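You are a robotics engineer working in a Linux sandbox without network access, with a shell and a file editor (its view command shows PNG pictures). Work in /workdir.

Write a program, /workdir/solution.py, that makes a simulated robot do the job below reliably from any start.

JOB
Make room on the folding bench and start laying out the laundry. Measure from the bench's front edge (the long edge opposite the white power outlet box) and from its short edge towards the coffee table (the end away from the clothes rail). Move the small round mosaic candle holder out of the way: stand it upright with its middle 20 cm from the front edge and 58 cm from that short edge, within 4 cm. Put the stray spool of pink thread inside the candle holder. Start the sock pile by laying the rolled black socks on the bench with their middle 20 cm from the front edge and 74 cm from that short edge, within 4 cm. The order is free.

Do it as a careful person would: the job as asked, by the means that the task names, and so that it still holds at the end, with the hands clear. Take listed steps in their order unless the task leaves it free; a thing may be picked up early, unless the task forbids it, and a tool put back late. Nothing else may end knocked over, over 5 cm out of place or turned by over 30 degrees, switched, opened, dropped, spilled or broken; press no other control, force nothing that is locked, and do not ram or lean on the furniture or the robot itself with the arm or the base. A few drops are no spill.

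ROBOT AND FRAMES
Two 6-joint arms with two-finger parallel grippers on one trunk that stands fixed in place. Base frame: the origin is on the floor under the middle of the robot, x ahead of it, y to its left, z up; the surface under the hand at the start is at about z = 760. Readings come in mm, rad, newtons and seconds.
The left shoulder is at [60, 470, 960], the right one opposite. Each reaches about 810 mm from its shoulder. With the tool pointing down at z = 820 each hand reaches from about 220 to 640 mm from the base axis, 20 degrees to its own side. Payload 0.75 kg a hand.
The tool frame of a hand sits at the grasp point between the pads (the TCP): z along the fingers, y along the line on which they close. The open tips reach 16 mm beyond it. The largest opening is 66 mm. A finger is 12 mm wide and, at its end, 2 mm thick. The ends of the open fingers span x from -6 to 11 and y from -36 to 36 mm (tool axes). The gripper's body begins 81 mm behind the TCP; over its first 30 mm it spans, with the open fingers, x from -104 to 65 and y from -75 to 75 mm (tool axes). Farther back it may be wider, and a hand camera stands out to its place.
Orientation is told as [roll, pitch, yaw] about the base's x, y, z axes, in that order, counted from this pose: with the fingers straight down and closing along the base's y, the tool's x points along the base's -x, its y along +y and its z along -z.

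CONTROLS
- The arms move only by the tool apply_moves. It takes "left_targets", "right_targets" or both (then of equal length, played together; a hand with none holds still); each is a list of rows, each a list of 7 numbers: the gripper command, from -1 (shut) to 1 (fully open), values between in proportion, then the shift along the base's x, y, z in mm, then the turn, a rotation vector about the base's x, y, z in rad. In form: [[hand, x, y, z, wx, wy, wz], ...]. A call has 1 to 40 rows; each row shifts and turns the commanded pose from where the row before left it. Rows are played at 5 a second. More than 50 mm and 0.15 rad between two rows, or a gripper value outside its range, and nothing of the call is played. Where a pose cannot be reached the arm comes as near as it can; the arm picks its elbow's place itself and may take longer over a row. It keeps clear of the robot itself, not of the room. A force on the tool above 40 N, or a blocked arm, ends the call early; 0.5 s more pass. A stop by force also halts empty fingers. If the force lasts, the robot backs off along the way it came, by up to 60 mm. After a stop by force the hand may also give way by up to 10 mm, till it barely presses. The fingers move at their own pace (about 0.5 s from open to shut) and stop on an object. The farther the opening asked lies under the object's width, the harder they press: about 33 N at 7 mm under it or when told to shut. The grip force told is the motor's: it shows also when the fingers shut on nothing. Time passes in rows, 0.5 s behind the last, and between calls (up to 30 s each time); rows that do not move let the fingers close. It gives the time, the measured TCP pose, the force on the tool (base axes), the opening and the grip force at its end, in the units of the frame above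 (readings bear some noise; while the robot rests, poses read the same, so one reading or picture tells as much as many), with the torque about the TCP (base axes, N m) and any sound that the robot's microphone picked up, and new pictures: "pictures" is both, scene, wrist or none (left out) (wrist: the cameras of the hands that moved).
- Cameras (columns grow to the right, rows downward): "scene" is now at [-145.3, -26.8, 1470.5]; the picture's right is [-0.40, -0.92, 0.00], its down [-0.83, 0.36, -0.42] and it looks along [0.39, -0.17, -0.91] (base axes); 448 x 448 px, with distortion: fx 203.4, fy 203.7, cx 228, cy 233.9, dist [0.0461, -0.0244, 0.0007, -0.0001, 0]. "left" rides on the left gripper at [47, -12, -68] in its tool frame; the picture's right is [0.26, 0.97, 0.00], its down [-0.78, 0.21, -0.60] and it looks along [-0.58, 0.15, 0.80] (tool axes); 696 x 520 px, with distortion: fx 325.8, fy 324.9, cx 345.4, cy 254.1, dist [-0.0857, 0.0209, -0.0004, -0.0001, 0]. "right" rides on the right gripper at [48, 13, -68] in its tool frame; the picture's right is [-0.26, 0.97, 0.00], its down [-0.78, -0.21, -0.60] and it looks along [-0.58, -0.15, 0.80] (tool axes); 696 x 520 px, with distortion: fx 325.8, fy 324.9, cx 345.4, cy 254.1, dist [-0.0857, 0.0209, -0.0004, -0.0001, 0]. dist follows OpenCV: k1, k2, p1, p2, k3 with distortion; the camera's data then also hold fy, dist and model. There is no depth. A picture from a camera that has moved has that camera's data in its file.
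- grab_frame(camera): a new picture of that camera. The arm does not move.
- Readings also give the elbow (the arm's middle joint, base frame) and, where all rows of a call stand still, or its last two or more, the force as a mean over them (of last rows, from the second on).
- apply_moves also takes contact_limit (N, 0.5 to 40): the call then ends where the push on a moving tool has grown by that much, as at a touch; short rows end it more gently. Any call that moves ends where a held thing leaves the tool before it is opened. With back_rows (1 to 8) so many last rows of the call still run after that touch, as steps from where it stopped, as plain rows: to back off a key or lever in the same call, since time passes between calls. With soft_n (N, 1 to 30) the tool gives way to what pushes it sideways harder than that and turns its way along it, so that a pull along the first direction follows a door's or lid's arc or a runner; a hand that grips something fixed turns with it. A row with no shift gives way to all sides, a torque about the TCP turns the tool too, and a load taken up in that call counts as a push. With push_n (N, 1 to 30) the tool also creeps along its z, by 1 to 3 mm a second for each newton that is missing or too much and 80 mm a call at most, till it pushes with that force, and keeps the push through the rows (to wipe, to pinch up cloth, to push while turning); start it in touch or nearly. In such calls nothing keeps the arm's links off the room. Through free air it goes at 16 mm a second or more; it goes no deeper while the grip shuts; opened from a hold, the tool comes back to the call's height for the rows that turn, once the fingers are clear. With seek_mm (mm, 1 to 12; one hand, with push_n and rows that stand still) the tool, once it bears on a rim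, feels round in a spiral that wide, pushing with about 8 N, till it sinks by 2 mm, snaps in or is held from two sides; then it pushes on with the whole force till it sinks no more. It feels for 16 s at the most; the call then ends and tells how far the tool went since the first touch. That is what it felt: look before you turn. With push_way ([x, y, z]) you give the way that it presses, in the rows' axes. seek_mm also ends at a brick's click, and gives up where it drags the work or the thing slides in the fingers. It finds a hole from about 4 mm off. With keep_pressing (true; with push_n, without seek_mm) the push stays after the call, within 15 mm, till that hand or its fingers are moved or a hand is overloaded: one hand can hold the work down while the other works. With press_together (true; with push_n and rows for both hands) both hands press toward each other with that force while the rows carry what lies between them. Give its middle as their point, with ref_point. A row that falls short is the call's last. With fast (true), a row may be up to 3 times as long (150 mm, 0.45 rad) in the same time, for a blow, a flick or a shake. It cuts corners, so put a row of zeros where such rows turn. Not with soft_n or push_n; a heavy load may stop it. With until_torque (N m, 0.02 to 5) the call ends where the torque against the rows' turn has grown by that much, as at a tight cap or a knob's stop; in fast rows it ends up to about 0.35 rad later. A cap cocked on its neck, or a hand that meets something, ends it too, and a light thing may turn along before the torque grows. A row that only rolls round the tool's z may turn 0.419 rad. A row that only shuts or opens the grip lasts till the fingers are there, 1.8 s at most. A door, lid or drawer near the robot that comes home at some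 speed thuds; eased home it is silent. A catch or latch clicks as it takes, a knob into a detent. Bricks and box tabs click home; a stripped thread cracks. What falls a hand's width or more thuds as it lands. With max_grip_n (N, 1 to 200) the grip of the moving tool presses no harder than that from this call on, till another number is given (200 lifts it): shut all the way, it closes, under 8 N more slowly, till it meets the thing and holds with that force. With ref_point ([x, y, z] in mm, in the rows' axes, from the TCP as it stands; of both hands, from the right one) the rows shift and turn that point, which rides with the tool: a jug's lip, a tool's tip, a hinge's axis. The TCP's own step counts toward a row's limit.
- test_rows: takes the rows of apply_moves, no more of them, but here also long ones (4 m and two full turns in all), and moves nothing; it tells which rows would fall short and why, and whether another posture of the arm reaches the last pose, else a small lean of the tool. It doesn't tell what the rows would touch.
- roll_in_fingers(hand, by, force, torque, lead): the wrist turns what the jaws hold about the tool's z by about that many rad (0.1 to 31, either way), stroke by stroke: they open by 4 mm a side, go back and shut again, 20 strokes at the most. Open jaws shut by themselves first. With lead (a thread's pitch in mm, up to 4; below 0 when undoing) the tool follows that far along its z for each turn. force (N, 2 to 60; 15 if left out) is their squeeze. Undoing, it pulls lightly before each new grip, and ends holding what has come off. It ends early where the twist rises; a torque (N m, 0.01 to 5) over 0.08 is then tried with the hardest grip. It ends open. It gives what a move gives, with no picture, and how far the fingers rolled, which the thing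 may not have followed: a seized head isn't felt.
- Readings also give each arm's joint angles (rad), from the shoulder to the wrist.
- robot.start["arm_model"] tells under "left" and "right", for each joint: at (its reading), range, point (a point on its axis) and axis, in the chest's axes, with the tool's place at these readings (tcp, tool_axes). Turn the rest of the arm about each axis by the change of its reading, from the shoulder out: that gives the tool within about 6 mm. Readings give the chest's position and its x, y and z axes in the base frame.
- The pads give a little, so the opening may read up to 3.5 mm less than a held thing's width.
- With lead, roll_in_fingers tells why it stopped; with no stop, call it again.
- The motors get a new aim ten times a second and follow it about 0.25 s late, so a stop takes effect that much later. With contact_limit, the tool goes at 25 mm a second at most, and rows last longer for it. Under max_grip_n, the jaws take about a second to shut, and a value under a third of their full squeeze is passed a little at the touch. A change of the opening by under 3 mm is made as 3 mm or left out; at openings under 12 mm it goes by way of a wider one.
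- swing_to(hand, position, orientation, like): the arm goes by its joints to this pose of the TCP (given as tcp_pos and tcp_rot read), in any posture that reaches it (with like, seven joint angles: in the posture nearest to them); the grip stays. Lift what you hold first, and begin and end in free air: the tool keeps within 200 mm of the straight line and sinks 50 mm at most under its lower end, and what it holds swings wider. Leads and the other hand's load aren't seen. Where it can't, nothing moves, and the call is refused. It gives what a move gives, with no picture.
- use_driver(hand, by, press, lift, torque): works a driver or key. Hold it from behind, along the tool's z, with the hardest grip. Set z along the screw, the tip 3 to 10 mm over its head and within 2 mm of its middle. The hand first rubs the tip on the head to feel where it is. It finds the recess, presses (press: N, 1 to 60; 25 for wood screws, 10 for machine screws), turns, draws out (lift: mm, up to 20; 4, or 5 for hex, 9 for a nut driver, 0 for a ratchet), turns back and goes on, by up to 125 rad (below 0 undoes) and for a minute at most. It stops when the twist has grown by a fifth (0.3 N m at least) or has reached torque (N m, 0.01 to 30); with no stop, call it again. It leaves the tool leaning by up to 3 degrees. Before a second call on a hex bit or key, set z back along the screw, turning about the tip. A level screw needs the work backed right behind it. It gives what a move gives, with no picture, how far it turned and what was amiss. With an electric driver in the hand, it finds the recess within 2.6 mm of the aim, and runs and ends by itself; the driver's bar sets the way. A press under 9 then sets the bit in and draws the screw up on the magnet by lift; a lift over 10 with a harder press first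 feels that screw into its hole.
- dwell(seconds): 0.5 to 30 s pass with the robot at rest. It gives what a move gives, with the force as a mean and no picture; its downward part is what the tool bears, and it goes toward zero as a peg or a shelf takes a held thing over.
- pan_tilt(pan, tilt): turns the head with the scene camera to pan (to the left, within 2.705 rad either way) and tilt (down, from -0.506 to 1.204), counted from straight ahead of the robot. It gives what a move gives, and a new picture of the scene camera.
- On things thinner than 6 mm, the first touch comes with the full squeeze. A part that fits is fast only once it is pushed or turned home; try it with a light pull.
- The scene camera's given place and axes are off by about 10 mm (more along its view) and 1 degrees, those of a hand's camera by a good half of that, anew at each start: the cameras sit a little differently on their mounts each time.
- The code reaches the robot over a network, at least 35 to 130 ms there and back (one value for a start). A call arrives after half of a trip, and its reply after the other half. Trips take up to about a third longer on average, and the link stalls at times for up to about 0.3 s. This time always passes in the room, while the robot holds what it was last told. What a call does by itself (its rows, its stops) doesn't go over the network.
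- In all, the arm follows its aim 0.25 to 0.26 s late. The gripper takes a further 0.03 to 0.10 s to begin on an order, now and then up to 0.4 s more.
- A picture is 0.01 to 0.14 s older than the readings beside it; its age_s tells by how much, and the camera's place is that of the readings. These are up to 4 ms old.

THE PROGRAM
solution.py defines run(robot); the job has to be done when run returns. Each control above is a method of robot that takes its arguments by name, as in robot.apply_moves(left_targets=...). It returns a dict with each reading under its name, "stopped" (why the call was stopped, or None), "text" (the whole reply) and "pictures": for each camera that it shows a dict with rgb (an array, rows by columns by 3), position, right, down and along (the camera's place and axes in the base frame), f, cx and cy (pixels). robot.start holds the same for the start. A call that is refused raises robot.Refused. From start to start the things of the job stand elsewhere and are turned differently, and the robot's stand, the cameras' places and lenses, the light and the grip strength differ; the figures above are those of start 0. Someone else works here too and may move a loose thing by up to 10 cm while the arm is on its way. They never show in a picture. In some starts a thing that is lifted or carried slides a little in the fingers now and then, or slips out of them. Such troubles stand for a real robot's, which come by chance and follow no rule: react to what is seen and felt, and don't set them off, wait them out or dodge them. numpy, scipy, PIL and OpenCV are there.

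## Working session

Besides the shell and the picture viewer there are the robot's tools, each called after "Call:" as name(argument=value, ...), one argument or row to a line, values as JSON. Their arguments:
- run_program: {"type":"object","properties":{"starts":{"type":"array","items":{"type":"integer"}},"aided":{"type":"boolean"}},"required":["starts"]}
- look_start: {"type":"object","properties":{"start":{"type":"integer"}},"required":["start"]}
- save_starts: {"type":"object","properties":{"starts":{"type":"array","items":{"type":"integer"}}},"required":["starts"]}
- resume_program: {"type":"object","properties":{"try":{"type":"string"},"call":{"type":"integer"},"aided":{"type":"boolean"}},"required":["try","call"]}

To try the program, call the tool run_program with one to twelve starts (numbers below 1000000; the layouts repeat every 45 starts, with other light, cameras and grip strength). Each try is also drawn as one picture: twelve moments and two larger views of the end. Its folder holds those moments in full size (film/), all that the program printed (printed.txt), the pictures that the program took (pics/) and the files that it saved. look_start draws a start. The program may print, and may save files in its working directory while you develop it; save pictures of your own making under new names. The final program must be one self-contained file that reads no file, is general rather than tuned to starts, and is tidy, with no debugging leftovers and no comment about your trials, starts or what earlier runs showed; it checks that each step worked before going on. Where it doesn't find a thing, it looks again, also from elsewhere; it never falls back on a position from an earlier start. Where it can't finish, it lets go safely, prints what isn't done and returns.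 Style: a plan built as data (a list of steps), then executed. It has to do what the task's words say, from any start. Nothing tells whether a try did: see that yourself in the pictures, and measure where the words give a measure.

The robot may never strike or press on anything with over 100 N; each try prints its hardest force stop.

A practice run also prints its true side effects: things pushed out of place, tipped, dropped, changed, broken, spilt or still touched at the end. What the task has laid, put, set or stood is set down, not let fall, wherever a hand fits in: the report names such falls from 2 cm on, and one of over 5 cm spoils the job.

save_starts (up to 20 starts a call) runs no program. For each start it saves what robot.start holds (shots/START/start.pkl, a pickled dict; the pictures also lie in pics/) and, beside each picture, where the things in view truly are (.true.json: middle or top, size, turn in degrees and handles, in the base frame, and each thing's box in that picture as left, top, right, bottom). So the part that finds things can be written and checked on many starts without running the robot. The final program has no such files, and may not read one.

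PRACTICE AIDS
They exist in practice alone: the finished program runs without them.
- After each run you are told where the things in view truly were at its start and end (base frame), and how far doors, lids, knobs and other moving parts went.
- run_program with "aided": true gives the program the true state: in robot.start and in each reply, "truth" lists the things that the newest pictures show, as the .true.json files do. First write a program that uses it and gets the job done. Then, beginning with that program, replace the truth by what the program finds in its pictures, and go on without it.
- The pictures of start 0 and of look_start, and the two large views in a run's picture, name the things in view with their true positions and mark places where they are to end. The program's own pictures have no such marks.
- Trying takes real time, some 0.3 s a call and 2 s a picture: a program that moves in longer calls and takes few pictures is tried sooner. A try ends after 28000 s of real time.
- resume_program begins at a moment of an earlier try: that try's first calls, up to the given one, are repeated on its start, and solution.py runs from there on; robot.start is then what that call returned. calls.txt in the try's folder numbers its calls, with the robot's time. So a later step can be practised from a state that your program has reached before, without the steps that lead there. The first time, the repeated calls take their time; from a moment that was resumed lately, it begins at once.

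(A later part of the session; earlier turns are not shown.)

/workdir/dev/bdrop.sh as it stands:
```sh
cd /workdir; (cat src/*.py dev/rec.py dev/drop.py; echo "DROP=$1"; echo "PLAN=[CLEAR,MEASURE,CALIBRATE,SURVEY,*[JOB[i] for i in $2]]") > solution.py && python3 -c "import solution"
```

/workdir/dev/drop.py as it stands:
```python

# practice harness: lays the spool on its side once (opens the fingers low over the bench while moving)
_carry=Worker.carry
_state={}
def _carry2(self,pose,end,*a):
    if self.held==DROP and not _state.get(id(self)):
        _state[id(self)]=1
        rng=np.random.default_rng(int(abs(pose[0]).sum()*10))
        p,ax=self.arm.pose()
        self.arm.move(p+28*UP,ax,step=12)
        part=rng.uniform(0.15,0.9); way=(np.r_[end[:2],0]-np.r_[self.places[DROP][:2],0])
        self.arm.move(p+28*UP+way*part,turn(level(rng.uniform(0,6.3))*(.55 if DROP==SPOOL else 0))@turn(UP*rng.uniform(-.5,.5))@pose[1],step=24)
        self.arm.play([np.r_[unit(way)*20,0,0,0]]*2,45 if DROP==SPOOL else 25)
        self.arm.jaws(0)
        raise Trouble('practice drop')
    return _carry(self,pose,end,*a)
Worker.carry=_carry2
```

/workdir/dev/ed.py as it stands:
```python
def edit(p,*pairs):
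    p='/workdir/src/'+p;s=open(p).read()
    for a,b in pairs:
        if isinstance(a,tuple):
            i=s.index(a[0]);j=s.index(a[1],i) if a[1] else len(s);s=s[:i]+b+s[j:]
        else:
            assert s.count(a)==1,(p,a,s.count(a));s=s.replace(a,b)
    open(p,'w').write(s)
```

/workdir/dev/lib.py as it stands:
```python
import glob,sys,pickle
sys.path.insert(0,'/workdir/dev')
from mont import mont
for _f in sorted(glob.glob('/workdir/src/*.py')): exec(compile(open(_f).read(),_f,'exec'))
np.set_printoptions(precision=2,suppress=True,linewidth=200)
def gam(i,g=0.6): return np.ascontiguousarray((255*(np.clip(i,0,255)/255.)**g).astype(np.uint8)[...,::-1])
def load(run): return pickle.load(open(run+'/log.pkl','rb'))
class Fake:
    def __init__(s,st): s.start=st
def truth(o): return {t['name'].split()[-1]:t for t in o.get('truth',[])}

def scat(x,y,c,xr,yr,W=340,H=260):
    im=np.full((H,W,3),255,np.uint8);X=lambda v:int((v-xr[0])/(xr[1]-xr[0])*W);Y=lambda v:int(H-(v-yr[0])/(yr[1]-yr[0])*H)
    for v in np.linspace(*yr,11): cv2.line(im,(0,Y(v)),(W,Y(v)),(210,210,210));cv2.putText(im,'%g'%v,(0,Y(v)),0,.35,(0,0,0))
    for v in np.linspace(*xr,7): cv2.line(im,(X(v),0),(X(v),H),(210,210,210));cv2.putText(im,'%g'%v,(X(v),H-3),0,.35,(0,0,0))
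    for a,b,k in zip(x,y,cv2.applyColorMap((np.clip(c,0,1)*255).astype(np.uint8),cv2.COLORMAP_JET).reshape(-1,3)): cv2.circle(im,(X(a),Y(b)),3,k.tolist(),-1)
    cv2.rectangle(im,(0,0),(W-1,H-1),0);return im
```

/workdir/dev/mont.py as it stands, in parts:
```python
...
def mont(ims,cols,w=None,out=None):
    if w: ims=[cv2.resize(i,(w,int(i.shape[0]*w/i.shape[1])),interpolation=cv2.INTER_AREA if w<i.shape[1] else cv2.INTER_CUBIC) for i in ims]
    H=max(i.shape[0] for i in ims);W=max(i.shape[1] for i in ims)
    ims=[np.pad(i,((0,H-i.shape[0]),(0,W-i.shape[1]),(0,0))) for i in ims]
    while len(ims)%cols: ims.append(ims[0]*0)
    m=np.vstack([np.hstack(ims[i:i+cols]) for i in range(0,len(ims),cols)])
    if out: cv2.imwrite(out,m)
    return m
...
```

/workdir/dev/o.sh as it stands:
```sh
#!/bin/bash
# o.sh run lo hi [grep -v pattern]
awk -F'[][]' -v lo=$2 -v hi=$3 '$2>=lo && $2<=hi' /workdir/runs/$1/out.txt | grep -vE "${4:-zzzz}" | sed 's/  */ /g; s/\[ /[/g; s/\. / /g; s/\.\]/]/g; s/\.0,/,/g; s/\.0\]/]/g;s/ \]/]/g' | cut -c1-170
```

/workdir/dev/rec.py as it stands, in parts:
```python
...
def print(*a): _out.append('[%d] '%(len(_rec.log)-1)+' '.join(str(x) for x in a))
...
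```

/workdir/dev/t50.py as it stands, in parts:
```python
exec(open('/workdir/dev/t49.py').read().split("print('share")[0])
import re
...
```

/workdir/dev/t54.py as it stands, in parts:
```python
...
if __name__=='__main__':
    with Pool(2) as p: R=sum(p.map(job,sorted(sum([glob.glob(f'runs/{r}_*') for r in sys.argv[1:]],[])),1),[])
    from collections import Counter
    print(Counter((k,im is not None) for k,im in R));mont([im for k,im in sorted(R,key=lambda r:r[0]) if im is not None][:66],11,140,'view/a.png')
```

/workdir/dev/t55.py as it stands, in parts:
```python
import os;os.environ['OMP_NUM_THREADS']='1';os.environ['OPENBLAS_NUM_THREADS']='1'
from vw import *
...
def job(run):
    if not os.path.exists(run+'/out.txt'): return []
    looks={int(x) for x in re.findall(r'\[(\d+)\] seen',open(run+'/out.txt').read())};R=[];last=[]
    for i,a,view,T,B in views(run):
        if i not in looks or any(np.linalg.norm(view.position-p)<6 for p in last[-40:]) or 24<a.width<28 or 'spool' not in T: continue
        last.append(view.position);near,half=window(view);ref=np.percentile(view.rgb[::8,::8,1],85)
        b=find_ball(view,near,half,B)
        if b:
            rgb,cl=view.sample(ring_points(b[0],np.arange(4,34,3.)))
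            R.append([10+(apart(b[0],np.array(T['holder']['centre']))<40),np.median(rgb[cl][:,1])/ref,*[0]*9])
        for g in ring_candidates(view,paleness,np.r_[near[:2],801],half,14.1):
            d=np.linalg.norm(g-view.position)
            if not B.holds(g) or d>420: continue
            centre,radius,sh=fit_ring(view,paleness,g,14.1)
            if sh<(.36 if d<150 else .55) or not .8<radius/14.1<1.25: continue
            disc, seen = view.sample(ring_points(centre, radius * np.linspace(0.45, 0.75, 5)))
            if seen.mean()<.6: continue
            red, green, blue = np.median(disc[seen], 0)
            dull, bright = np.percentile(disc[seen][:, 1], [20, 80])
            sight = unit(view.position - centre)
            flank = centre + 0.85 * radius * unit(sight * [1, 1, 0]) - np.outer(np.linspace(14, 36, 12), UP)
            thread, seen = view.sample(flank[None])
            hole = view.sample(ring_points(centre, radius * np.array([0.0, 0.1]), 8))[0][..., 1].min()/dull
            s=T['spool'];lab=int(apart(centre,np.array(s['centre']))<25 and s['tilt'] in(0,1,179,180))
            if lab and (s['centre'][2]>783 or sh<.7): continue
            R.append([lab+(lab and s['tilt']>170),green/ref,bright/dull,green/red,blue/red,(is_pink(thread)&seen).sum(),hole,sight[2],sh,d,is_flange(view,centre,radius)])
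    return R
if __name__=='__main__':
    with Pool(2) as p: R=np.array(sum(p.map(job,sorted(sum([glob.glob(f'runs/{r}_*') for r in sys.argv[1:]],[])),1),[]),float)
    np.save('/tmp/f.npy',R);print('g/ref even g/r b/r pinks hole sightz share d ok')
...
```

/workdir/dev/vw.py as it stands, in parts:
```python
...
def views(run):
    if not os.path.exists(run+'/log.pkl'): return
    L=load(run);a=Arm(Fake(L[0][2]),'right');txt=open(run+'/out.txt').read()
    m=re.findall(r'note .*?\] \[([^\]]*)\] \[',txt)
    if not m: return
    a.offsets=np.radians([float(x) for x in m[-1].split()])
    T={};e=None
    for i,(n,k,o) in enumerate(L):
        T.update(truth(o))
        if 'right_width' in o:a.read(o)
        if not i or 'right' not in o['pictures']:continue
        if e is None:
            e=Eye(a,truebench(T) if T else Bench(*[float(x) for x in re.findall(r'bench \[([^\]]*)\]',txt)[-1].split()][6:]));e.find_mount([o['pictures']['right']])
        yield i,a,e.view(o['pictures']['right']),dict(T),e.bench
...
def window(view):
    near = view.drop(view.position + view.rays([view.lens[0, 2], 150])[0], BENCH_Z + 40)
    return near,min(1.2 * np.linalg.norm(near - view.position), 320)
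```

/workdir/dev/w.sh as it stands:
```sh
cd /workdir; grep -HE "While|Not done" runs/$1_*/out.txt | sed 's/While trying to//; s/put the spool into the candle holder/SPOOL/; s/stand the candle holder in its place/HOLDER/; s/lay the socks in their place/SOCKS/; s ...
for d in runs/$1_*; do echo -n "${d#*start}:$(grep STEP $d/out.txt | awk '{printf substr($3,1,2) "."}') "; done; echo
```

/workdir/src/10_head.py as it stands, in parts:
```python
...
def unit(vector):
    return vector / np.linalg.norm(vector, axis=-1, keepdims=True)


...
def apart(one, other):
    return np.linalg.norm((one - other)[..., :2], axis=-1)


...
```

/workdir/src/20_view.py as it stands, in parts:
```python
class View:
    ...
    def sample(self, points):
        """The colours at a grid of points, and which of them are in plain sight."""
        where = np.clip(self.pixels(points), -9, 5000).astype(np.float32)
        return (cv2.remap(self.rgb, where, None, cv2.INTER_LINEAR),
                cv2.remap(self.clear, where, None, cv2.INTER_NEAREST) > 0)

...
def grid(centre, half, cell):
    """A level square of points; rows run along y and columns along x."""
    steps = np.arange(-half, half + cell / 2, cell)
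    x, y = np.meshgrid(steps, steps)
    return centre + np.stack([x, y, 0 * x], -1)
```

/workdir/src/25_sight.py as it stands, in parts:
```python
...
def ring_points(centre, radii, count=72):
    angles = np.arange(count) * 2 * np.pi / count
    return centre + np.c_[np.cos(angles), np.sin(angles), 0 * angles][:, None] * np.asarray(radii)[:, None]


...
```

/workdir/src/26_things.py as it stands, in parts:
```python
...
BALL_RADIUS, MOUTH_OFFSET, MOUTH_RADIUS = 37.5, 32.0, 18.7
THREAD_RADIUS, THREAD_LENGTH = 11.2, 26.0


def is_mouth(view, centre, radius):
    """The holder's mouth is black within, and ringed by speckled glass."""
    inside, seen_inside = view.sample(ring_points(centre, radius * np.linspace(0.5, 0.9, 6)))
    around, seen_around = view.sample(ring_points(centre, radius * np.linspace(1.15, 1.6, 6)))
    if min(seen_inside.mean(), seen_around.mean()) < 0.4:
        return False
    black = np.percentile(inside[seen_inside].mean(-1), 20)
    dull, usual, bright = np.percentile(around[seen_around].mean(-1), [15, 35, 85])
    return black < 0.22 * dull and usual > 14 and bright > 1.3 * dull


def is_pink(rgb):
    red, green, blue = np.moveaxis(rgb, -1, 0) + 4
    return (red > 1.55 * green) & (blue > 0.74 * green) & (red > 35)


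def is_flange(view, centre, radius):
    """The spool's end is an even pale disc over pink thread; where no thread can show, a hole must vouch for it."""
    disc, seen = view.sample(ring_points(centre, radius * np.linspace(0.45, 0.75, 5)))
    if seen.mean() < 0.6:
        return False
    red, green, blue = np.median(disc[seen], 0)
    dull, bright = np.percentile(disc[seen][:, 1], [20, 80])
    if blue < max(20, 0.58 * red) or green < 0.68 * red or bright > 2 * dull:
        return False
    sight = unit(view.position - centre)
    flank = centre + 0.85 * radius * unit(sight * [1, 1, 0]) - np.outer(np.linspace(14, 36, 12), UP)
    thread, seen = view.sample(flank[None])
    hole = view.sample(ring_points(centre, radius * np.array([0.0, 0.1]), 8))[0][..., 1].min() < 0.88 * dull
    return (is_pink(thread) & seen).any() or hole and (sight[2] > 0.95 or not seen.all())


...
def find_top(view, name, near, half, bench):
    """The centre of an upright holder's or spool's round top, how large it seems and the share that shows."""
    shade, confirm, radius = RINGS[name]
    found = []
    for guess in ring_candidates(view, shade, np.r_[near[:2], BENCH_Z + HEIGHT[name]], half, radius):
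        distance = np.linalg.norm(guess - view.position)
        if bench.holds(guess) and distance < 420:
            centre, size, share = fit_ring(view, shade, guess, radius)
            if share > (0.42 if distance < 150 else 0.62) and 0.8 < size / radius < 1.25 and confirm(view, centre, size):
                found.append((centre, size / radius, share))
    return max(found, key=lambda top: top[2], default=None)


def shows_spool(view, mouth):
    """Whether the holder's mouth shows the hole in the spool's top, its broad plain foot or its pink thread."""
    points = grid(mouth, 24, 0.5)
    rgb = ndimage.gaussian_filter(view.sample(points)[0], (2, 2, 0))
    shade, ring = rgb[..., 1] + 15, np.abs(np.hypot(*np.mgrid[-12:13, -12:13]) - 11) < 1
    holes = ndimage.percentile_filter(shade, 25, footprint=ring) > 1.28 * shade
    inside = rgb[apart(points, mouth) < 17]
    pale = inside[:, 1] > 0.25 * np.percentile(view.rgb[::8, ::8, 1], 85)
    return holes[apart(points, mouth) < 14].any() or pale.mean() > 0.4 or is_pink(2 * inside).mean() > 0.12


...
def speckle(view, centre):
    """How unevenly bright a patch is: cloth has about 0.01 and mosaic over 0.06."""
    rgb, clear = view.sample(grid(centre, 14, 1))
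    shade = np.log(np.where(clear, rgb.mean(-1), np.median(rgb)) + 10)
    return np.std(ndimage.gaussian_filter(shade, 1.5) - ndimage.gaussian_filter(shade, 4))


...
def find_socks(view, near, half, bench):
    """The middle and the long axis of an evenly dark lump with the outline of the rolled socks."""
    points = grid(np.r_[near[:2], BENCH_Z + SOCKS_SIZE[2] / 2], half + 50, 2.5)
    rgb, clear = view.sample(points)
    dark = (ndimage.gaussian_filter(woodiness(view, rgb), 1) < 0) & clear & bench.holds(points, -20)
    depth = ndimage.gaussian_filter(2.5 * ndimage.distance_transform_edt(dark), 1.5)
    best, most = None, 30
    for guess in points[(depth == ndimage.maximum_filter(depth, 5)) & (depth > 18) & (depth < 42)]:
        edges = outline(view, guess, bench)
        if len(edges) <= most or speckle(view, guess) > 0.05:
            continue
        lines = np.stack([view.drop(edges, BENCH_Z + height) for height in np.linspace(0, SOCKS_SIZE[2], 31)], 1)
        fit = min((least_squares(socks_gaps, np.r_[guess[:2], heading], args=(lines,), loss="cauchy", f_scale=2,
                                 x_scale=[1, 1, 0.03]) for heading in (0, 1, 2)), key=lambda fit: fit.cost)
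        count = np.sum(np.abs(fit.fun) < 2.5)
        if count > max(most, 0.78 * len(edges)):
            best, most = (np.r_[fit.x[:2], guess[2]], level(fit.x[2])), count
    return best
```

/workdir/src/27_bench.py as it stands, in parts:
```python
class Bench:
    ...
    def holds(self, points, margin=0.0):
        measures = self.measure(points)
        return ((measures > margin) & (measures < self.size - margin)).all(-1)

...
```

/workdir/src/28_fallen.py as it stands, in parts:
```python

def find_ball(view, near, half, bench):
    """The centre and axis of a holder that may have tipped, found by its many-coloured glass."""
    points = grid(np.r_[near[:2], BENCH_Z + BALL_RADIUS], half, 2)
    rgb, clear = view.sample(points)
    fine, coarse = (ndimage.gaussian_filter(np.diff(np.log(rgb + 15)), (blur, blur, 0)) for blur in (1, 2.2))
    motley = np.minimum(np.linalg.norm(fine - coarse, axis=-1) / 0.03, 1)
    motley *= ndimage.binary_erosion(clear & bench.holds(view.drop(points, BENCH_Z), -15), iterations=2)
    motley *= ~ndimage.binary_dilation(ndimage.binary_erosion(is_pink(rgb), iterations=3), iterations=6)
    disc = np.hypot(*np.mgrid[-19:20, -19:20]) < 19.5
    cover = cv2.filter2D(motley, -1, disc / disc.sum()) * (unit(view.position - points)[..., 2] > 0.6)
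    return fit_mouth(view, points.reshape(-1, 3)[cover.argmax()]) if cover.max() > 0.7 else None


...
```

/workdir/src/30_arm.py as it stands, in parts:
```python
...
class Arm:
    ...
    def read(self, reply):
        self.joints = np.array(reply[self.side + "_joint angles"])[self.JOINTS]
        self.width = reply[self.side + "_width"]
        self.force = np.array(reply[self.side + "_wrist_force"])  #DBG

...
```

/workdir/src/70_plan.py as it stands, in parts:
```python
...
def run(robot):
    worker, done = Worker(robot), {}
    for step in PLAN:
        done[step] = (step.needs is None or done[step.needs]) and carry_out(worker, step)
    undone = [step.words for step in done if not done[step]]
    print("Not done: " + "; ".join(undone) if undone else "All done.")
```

```bash
cd /workdir && cat > /tmp/e.py <<'E'
import sys; sys.path.insert(0,'/workdir/dev')
from ed import edit
edit('26_things.py',
 ('def is_mouth(','''def wood_light(view):
    """How bright the lit wood is in a view, in its green channel."""
    return np.percentile(view.rgb[::8, ::8, 1], 85)


def is_mouth('''),
 ('    if blue < max(20, 0.58 * red) or green < 0.68 * red or bright > 2 * dull:','    if green < max(0.45 * wood_light(view), 0.72 * red) or blue < 0.6 * red or bright > 1.55 * dull:'),
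 ('.min() < 0.88 * dull','.min() < 0.65 * dull'),
 ('(is_pink(thread) & seen).any() or','np.sum(is_pink(thread) & seen) > 3 or'),
 ('0.25 * np.percentile(view.rgb[::8, ::8, 1], 85)','0.25 * wood_light(view)'),
 ('bench.holds(guess) and distance < 420','bench.holds(guess) and distance < SIGHT_RANGE'),
 ('THREAD_RADIUS, THREAD_LENGTH = 11.2, 26.0\n','THREAD_RADIUS, THREAD_LENGTH = 11.2, 26.5\nSIGHT_RANGE = 420.0\n'),
 ('if len(edges) <= most or speckle(view, guess) > 0.05:','if len(edges) <= most or speckle(view, guess) > 0.05 or np.linalg.norm(guess - view.position) > SIGHT_RANGE:'))
edit('28_fallen.py',
 ('    motley = np.minimum(np.linalg.norm(fine - coarse, axis=-1) / 0.03, 1)\n','    motley = np.minimum(np.linalg.norm(fine - coarse, axis=-1) / 0.03, 1)\n    motley *= ndimage.median_filter(rgb[..., 1], 9) < 0.7 * wood_light(view)\n'),
 ('found by its many-coloured glass','found by its dark, many-coloured glass'))
E
python3 /tmp/e.py; cat > dev/t56.py <<'E'
import os;os.environ['OMP_NUM_THREADS']='1';os.environ['OPENBLAS_NUM_THREADS']='1'
from vw import *
from multiprocessing import Pool
cv2.setNumThreads(1)
src=open('src/28_fallen.py').read();src=src[src.index('def find_ball'):src.index('    return fit_mouth')]+'    return points.reshape(-1, 3)[cover.argmax()],cover.max()\n'
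exec(src)
def job(run):
    if not os.path.exists(run+'/out.txt'): return []
    looks={int(x) for x in re.findall(r'\[(\d+)\] seen',open(run+'/out.txt').read())};R=[];last=[]
    for i,a,view,T,B in views(run):
        if i not in looks or any(np.linalg.norm(view.position-p)<6 for p in last[-40:]) or a.width<60 or 'holder' not in T: continue
        last.append(view.position);p,c=find_ball(view,*window(view),B);h=np.array(T['holder']['centre'])
        vis=view.sample(ring_points(h,[20,42]))[1].mean()>.97 and unit(view.position-h)[2]>.8
        if apart(p,h)>40: R.append((0,c))
        elif vis: R.append((1+(T['holder']['tilt']>20),c))
    return R
if __name__=='__main__':
    with Pool(2) as p: R=np.array(sum(p.map(job,sorted(sum([glob.glob(f'runs/{r}_*') for r in sys.argv[1:]],[])),1),[]),float)
    for k in range(3): print(k,(R[:,0]==k).sum(),np.percentile(R[R[:,0]==k,1],[0,1,10,50,90,99,100]))
E
time python3 dev/t56.py 009 012 014 015 017
```

```text
0 557 [0.03 0.06 0.23 0.38 0.54 0.83 0.88]
1 192 [0.69 0.74 0.76 0.81 0.84 0.85 0.86]
2 7 [0.77 0.77 0.78 0.82 0.83 0.83 0.83]
real	0m48.992s
user	1m23.578s
sys	0m8.830s
```

```bash
cd /workdir && python3 - <<'E'
s=open('dev/t56.py').read()
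s=s.replace("        if apart(p,h)>40: R.append((0,c))\n        elif vis: R.append((1+(T['holder']['tilt']>20),c))\n","        if apart(p,h)>40 and c>.58:\n            im=gam(view.sample(grid(p,70,1))[0],.5);cv2.putText(im,'%.2f '%c+run[6:8]+'_'+run[14:]+':%d'%i,(1,12),0,.42,(0,255,0));R.append((c,im))\n")
s=s[:s.index("    with Pool")]+"    with Pool(2) as p: R=sum(p.map(job,sorted(sum([glob.glob(f'runs/{r}_*') for r in sys.argv[1:]],[])),1),[])\n    mont([r[1] for r in sorted(R,key=lambda r:-r[0])][:33],11,140,'view/a.png')\n"
open('dev/t57.py','w').write(s)
E
python3 dev/t57.py 009 012 014 015 017
```

```text
(no output)
```

View /workdir/view/a.png

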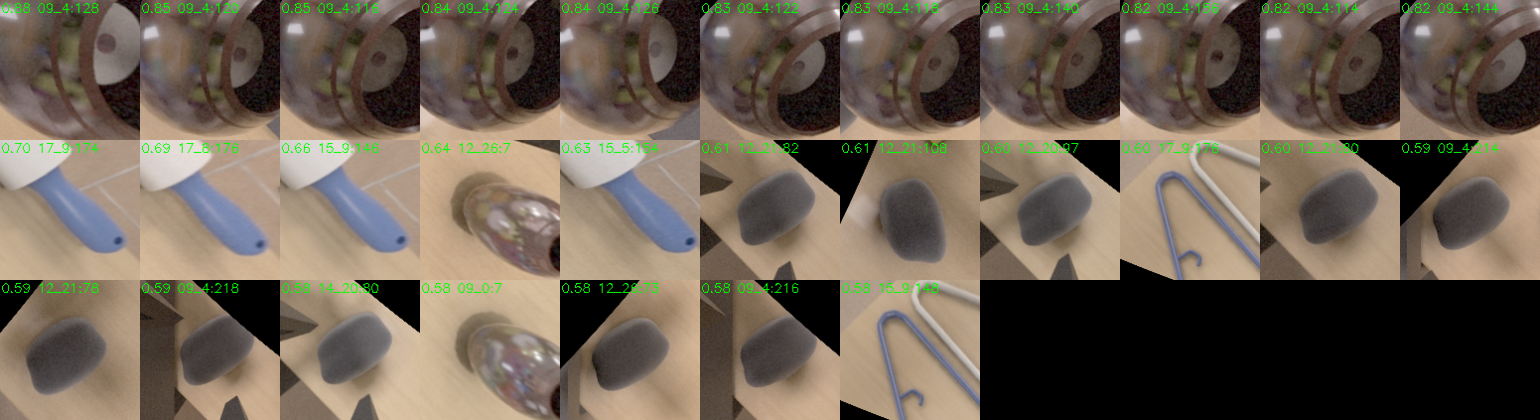

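```bash
cd /workdir && sed -i 's/if cover.max() > 0.7 else/if cover.max() > 0.71 else/' src/28_fallen.py && sh dev/bdrop.sh HOLDER "(0,0)"
```

```text
(no output)
```

Call:
run_program(
  starts=[53,54,55,56,57,58,59,60],
  aided=true,
)

```text
start 53: the program ran to its end; ended at 76 s after 58 calls; force stops 0; side effects: none; picture: runs/019_start53/film.png
truly, at the start (base frame, mm): mosaic candle holder middle [542.0, -11.0, 794.0], turned 99.0 degrees; front of the bench top [318.0, -177.0, 760.0], turned -135.0 degrees; thread spool middle [508.0, -192.0, 781.0], turned 136.0 degrees; rolled socks middle [304.0, -130.0, 781.0]; washcloth middle [443.0, -426.0, 766.0], its own corners [[452.0, -259.0, 763.0], [277.0, -497.0, 763.0], [311.0, -464.0, 769.0], [544.0, -292.0, 763.0]], 59% lying open
truly, at the end (base frame, mm): mosaic candle holder middle [331.0, -278.0, 794.0], turned 134.0 degrees; front of the bench top [318.0, -177.0, 760.0], turned -135.0 degrees; thread spool middle [508.0, -192.0, 781.0], turned 136.0 degrees; rolled socks middle [304.0, -130.0, 781.0]; washcloth middle [443.0, -426.0, 766.0], its own corners [[452.0, -259.0, 763.0], [277.0, -497.0, 763.0], [311.0, -464.0, 769.0], [544.0, -292.0, 763.0]], 59% lying open

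start 54: the program ran to its end; ended at 67 s after 58 calls; force stops 0; side effects: none; picture: runs/019_start54/film.png
truly, at the start (base frame, mm): mosaic candle holder middle [366.0, -117.0, 794.0], turned 162.0 degrees; front of the bench top [283.0, -212.0, 760.0], turned -135.0 degrees; thread spool middle [611.0, -99.0, 781.0], turned -101.0 degrees; rolled socks middle [269.0, -166.0, 781.0]; washcloth middle [407.0, -461.0, 766.0], its own corners [[416.0, -295.0, 763.0], [242.0, -533.0, 763.0], [276.0, -499.0, 769.0], [509.0, -328.0, 763.0]], 59% lying open
truly, at the end (base frame, mm): mosaic candle holder middle [279.0, -320.0, 794.0], turned 118.0 degrees; front of the bench top [283.0, -212.0, 760.0], turned -135.0 degrees; thread spool middle [611.0, -99.0, 781.0], turned -101.0 degrees; rolled socks middle [253.0, -135.0, 781.0]; washcloth middle [407.0, -461.0, 766.0], its own corners [[416.0, -295.0, 763.0], [242.0, -533.0, 763.0], [276.0, -499.0, 769.0], [509.0, -328.0, 763.0]], 59% lying open

start 55: the program ran to its end; ended at 47 s after 35 calls; force stops 0; side effects: none; picture: runs/019_start55/film.png
truly, at the start (base frame, mm): mosaic candle holder middle [426.0, -2.0, 794.0], turned -145.0 degrees; front of the bench top [283.0, -212.0, 760.0], turned -135.0 degrees; thread spool middle [547.0, -150.0, 781.0], turned 33.0 degrees; rolled socks middle [269.0, -166.0, 781.0]; washcloth middle [407.0, -461.0, 766.0], its own corners [[416.0, -295.0, 763.0], [242.0, -533.0, 763.0], [276.0, -499.0, 769.0], [509.0, -328.0, 763.0]], 59% lying open
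truly, at the end (base frame, mm): mosaic candle holder middle [301.0, -285.0, 794.0], turned -118.0 degrees; front of the bench top [283.0, -212.0, 760.0], turned -135.0 degrees; thread spool middle [547.0, -150.0, 781.0], turned 33.0 degrees; rolled socks middle [269.0, -166.0, 781.0]; washcloth middle [407.0, -461.0, 766.0], its own corners [[416.0, -295.0, 763.0], [242.0, -533.0, 763.0], [276.0, -499.0, 769.0], [509.0, -328.0, 763.0]], 59% lying open

start 56: the program ran to its end; ended at 73 s after 58 calls; force stops 0; side effects: none; picture: runs/019_start56/film.png
truly, at the start (base frame, mm): mosaic candle holder middle [449.0, 26.0, 794.0], turned 137.0 degrees; front of the bench top [283.0, -212.0, 760.0], turned -135.0 degrees; thread spool middle [470.0, -221.0, 781.0], turned 156.0 degrees; rolled socks middle [269.0, -166.0, 781.0]; washcloth middle [407.0, -461.0, 766.0], its own corners [[417.0, -295.0, 763.0], [242.0, -533.0, 763.0], [276.0, -499.0, 769.0], [509.0, -327.0, 763.0]], 59% lying open
truly, at the end (base frame, mm): mosaic candle holder middle [276.0, -323.0, 794.0], turned 95.0 degrees; front of the bench top [283.0, -212.0, 760.0], turned -135.0 degrees; thread spool middle [470.0, -221.0, 781.0], turned 156.0 degrees; rolled socks middle [269.0, -166.0, 781.0]; washcloth middle [407.0, -461.0, 766.0], its own corners [[417.0, -295.0, 763.0], [242.0, -533.0, 763.0], [276.0, -499.0, 769.0], [509.0, -327.0, 763.0]], 59% lying open

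start 57: the program ran to its end; ended at 184 s after 98 calls; force stops 0; side effects: mosaic ball tipped; mosaic ball was dropped, not set down; mosaic candle holder was let fall 5 cm into its place; picture: runs/019_start57/film.png
truly, at the start (base frame, mm): mosaic candle holder middle [383.0, -103.0, 794.0], turned 74.0 degrees; front of the bench top [318.0, -177.0, 760.0], turned -135.0 degrees; thread spool middle [548.0, -180.0, 781.0], turned 55.0 degrees; rolled socks middle [304.0, -130.0, 781.0]; washcloth middle [443.0, -426.0, 766.0], its own corners [[452.0, -259.0, 763.0], [277.0, -497.0, 763.0], [311.0, -464.0, 769.0], [544.0, -292.0, 763.0]], 59% lying open
truly, at the end (base frame, mm): mosaic candle holder middle [642.0, -607.0, 797.0], turned 8.0 degrees; front of the bench top [318.0, -177.0, 760.0], turned -135.0 degrees; thread spool middle [548.0, -180.0, 781.0], turned 55.0 degrees; rolled socks middle [302.0, -114.0, 781.0]; lint roller middle [831.0, -760.0, 786.0], turned -135.0 degrees; washcloth middle [443.0, -426.0, 766.0], its own corners [[452.0, -259.0, 763.0], [277.0, -497.0, 763.0], [311.0, -464.0, 769.0], [544.0, -292.0, 763.0]], 59% lying open; clothes hanger middle [340.0, -801.0, 764.0], turned 48.0 degrees; t-shirt middle [875.0, -264.0, 765.0], its own corners (two of the hem, then the upper outer ends) [[852.0, 92.0, 762.0], [512.0, -241.0, 762.0], [714.0, -585.0, 761.0], [1213.0, -115.0, 773.0]], the middle of its top edge [1049.0, -430.0, 762.0], 98% lying open; clothes hanger middle [515.0, -960.0, 764.0], turned -132.0 degrees

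start 58: the program ran to its end; ended at 63 s after 55 calls; force stops 0; side effects: none; picture: runs/019_start58/film.png
truly, at the start (base frame, mm): mosaic candle holder middle [409.0, -127.0, 794.0], turned -128.0 degrees; front of the bench top [354.0, -212.0, 760.0], turned -135.0 degrees; thread spool middle [589.0, -176.0, 781.0], turned 179.0 degrees; rolled socks middle [340.0, -166.0, 781.0]; washcloth middle [478.0, -461.0, 766.0], its own corners [[487.0, -295.0, 763.0], [313.0, -533.0, 763.0], [346.0, -499.0, 769.0], [580.0, -328.0, 763.0]], 59% lying open
truly, at the end (base frame, mm): mosaic candle holder middle [360.0, -314.0, 794.0], turned -137.0 degrees; front of the bench top [354.0, -212.0, 760.0], turned -135.0 degrees; thread spool middle [589.0, -176.0, 781.0], turned 179.0 degrees; rolled socks middle [324.0, -165.0, 781.0]; washcloth middle [478.0, -461.0, 766.0], its own corners [[487.0, -295.0, 763.0], [313.0, -533.0, 763.0], [346.0, -499.0, 769.0], [580.0, -328.0, 763.0]], 59% lying open

start 59: the program ran to its end; ended at 75 s after 58 calls; force stops 0; side effects: none; picture: runs/019_start59/film.png
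truly, at the start (base frame, mm): mosaic candle holder middle [566.0, -1.0, 794.0], turned 88.0 degrees; front of the bench top [318.0, -177.0, 760.0], turned -135.0 degrees; thread spool middle [453.0, -221.0, 781.0], turned -35.0 degrees; rolled socks middle [304.0, -130.0, 781.0]; washcloth middle [443.0, -426.0, 766.0], its own corners [[452.0, -259.0, 763.0], [277.0, -497.0, 763.0], [311.0, -464.0, 769.0], [544.0, -292.0, 763.0]], 59% lying open
truly, at the end (base frame, mm): mosaic candle holder middle [322.0, -280.0, 794.0], turned 4.0 degrees; front of the bench top [318.0, -177.0, 760.0], turned -135.0 degrees; thread spool middle [453.0, -221.0, 781.0], turned -35.0 degrees; rolled socks middle [304.0, -130.0, 781.0]; washcloth middle [443.0, -426.0, 766.0], its own corners [[452.0, -259.0, 763.0], [277.0, -497.0, 763.0], [311.0, -464.0, 769.0], [544.0, -292.0, 763.0]], 59% lying open

start 60: the program ran to its end; ended at 92 s after 78 calls; force stops 0; side effects: none; picture: runs/019_start60/film.png
truly, at the start (base frame, mm): mosaic candle holder middle [422.0, -131.0, 794.0], turned -169.0 degrees; front of the bench top [318.0, -177.0, 760.0], turned -135.0 degrees; thread spool middle [539.0, -157.0, 781.0], turned 66.0 degrees; rolled socks middle [304.0, -130.0, 781.0]; washcloth middle [443.0, -426.0, 766.0], its own corners [[452.0, -259.0, 763.0], [277.0, -497.0, 763.0], [311.0, -464.0, 769.0], [544.0, -292.0, 763.0]], 59% lying open
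truly, at the end (base frame, mm): mosaic candle holder middle [316.0, -285.0, 794.0], turned -150.0 degrees; front of the bench top [318.0, -177.0, 760.0], turned -135.0 degrees; thread spool middle [539.0, -157.0, 781.0], turned 66.0 degrees; rolled socks middle [304.0, -130.0, 781.0]; washcloth middle [443.0, -426.0, 766.0], its own corners [[452.0, -259.0, 763.0], [277.0, -497.0, 763.0], [311.0, -464.0, 769.0], [544.0, -292.0, 763.0]], 59% lying open
```

```bash
cd /workdir && sh dev/w.sh 019 | grep -v practice; bash dev/o.sh 019_start55 20 35 "move|note|edge|easiest"; echo;  bash dev/o.sh 019_start57 18 98 "move|note|edge|seen$" | cut -c1-150 | head -70
```

```text
start55:[25]  HOLDER: the arm fell short of a place
start55:[26]  HOLDER: the arm fell short of a place
start55:[27]  HOLDER: the arm fell short of a place
start55:[28]  HOLDER: the arm fell short of a place
start55:[29]  HOLDER: the arm fell short of a place
start55:[30]  HOLDER: the arm fell short of a place
start55:[31]  HOLDER: the arm fell short of a place
start55:[32]  HOLDER: the arm fell short of a place
start55:[33]  HOLDER: the arm fell short of a place
start55:[34]  HOLDER: the arm fell short of a place
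start55:[35]  HOLDER: the arm fell short of a place
start55:[35] Not done: HOLDER
start57:[49]  HOLDER: the arm fell short of a place
start57:[56]  HOLDER: the arm fell short of a place
start57:[63]  HOLDER: the arm fell short of a place
start57:[70]  HOLDER: the arm fell short of a place
start57:[77]  HOLDER: the arm fell short of a place
start57:[84]  HOLDER: the arm fell short of a place
start57:[91]  HOLDER: the arm fell short of a place
start57:[98]  HOLDER: the arm fell short of a place
start57:[98] Not done: HOLDER
all done: 6
53:ta.me.ca.se.st.st. 54:ta.me.ca.se.st.st. 55:ta.me.ca.st. 56:ta.me.ca.se.st.st. 57:ta.me.ca.se.st.st.st.st.st.st.st.st.st.st. 58:ta.me.ca.st.st. 59:me.ca.se.st.st. 60:ta.me.ca.se.st.st.st. 
[22] While trying to stand the candle holder in its place: practice drop
[23] SNAP mishap w 0.0 tcp [294 -308 849] ([301, -285, 794], 0) ([547, -150, 781], 0) ([269, -166, 781], None)
[25] While trying to stand the candle holder in its place: the arm fell short of a place
[26] While trying to stand the candle holder in its place: the arm fell short of a place
[27] While trying to stand the candle holder in its place: the arm fell short of a place
[28] While trying to stand the candle holder in its place: the arm fell short of a place
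[29] While trying to stand the candle holder in its place: the arm fell short of a place
[30] While trying to stand the candle holder in its place: the arm fell short of a place
[31] While trying to stand the candle holder in its place: the arm fell short of a place
[32] While trying to stand the candle holder in its place: the arm fell short of a place
[33] While trying to stand the candle holder in its place: the arm fell short of a place
[34] While trying to stand the candle holder in its place: the arm fell short of a place
[35] While trying to stand the candle holder in its place: the arm fell short of a place
[35] Not done: stand the candle holder in its place

[18] GRASP
[19] SNAP at grip w 16.9 tcp [374 -79 827] ([383, -103, 794], 0) ([548, -180, 781], 0) ([304, -130, 781], None)
[24] While trying to stand the candle holder in its place: practice drop
[25] SNAP mishap w 0.0 tcp [323 -222 854] ([325, -216, 798], 41) ([548, -180, 781], 0) ([302, -114, 781], None)
[26] STEP stand the candle holder in its place
[26] easiest [0 0] 0.0
[28] hull [326.28 -213.71 0.72 5.45] [0.15 0.38 0.59] 0.05 [-0.31 -0.43 -0.14 0.05]
[28] seen ('thread spool', ([549., -175., 801]), ([1., 5])) ('candle holder', ([326., -214., 798]), ([1., 2]), ([0.44, -0.49, 0.75]))
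[28] easiest [0 0] 0.0
[30] hull [325.35 -214.27 0.72 5.46] [0.15 0.27 0.6] 0.07 [-0.39 -0.23 -0.14 0.05]
[30] seen ('thread spool', ([549., -175., 801]), ([1., 5])) ('candle holder', ([325., -214., 798]), ([0., 2]), ([0.45, -0.49, 0.75])) ('rolled socks',
[30] easiest [-0] 0.0
[33] SNAP hook w 0.0 tcp [345 -225 840] ([325, -216, 798], 41) ([548, -180, 781], 0) ([302, -114, 781], None)
[35] SNAP hook w 0.0 tcp [334 -214 840] ([324, -211, 798], 35) ([548, -180, 781], 0) ([302, -114, 781], None)
[37] SNAP hook w 0.0 tcp [325 -206 840] ([310, -197, 796], 5) ([548, -180, 781], 0) ([302, -114, 781], None)
[39] SNAP hook w 0.0 tcp [321 -202 840] ([308, -195, 794], 0) ([548, -180, 781], 0) ([302, -114, 781], None)
[41] SNAP hook w 0.0 tcp [315 -194 841] ([302, -189, 794], 1) ([548, -180, 781], 0) ([302, -114, 781], None)
[42] STEP stand the candle holder in its place
[42] easiest [0 0] 0.0
[44] hull [355.41 -215.37 -31.75 0.06] [11.9 25.41 30.17] -12.76 [4.37 -1.32 -16.38 -0.1]
[44] seen ('candle holder', ([329., -207., 798]), ([3., 6]), ([0., 0., 0])) ('rolled socks', ([299., -118., 783]), ([-3., -4]))
[44] easiest [0 0] 0.0
[46] hull [372.31 -219.29 -0.28 0.33] [15.24 27.04 30.57] -14.53 [2.33 -0.56 -0.64 -0.52]
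[46] seen ('thread spool', ([548., -176., 801]), ([-0., 4])) ('candle holder', ([358., -216., 798]), ([11., 12]), ([0., 0., 0])) ('rolled socks', ([29
[46] easiest [0 0] 0.7
[48] hull [364.29 -218.96 -0.15 4.37] [15.3 24.46 28.32] -14.74 [-0.28 -2.01 -0.58 0.04]
[48] seen ('candle holder', ([366., -207., 798]), ([-10., -7]), ([0., 0., 0]))
[48] easiest [0 0] 0.7
[49] While trying to stand the candle holder in its place: the arm fell short of a place
[49] STEP stand the candle holder in its place
[49] easiest [0 0] 0.0
[51] hull [408.03 -220.44 0.31 3.31] [14.61 24.62 27.94] -13.25 [2.44 -0.43 -0.35 -0.19]
[51] seen ('thread spool', ([547., -176., 801]), ([-1., 4])) ('candle holder', ([393., -218., 798]), ([9., 10]), ([0., 0., 0])) ('rolled socks', ([299
[51] easiest [0 0] 0.0
[53] hull [431.66 -240.93 0.25 3.27] [14.7 23.92 27.58] -13.64 [2.82 -0.76 -0.37 -0.19]
[53] seen ('thread spool', ([547., -175., 801]), ([-1., 5])) ('candle holder', ([415., -236., 798]), ([6., 7]), ([0., 0., 0])) ('rolled socks', ([300.
[53] easiest [0 0] 0.7
[55] hull [434.2 -271.74 0.43 1.51] [7.33 12.42 15.4] -7.04 [-5.99 -0.38 -0.29 -0.28]
[55] seen ('thread spool', ([547., -173., 801]), ([-1., 7])) ('candle holder', ([470., -269., 798]), ([35., -44]), ([0., 0., 0]))
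[55] easiest [0 0] 0.9
[56] While trying to stand the candle holder in its place: the arm fell short of a place
[56] STEP stand the candle holder in its place
[56] easiest [0 0] 0.0
[58] hull [502.96 -299.87 -0.28 -0.22] [13.74 22.66 26.81] -12.13 [2.9 -0.88 -0.64 -0.14]
[58] seen ('candle holder', ([486., -295., 798]), ([2., 3]), ([0., 0., 0]))
[58] easiest [0 0] 0.0
[60] hull [521.82 -325.45 -0.31 6.06] [14.34 24.22 30.91] -14.53 [3.03 -1.75 -0.65 0.23]
[60] seen ('candle holder', ([504., -315., 798]), ([10., 9]), ([0., 0., 0]))
[60] easiest [18.24 0] 1.0
[62] hull [513.72 -364.37 0.61 2.03] [2.93 4.05 9.39] -0.4 [-6.04 -2.03 -0.19 -0.11]
[62] seen ('candle holder', ([550., -352., 798]), ([42., -35]), ([0., 0., 0]))
[62] easiest [32.85 0.15] 1.2
[63] While trying to stand the candle holder in its place: the arm fell short of a place
[63] STEP stand the candle holder in its place
[63] easiest [0 0] 0.1
[65] hull [599.71 -381.57 0.37 3.03] [18.64 28.58 29.48] -16.24 [0.6 -4.01 -0.32 -0.11]
[65] seen ('thread spool', ([547., -171., 801]), ([-1., 9])) ('candle holder', ([596., -358., 798]), ([41., 27]), ([0., 0., 0]))
[65] easiest [13.6 0.15] 0.4
[67] hull [630.69 -391.93 0.38 -3.33] [16.53 23.52 25.78] -14.43 [1.82 -2.18 -0.31 -0.48]
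[67] seen ('candle holder', ([620., -379., 798]), ([27., 13]), ([0., 0., 0]))
[67] easiest [43.47 0.45] 1.6
[69] hull [634.14 -404.44 0.32 2.03] [11.93 23.55 26.55] -12.17 [-5.05 2.19 -0.34 0]
[69] seen ('candle holder', ([664., -418., 798]), ([40., -35]), ([0., 0., 0]))
[69] easiest [68.42 0.45] 1.9
[70] While trying to stand the candle holder in its place: the arm fell short of a place
[70] STEP stand the candle holder in its place
[70] easiest [49.17 0.3] 0.8
[72] hull [672.64 -458.51 -0.48 5.99] [12.01 22.38 23.7] -12.4 [1.92 -1.73 -0.74 0.33]
[72] seen ('candle holder', ([661., -448., 798]), ([29., 8]), ([0., 0., 0]))
[72] easiest [49.17 0.3] 0.8
```

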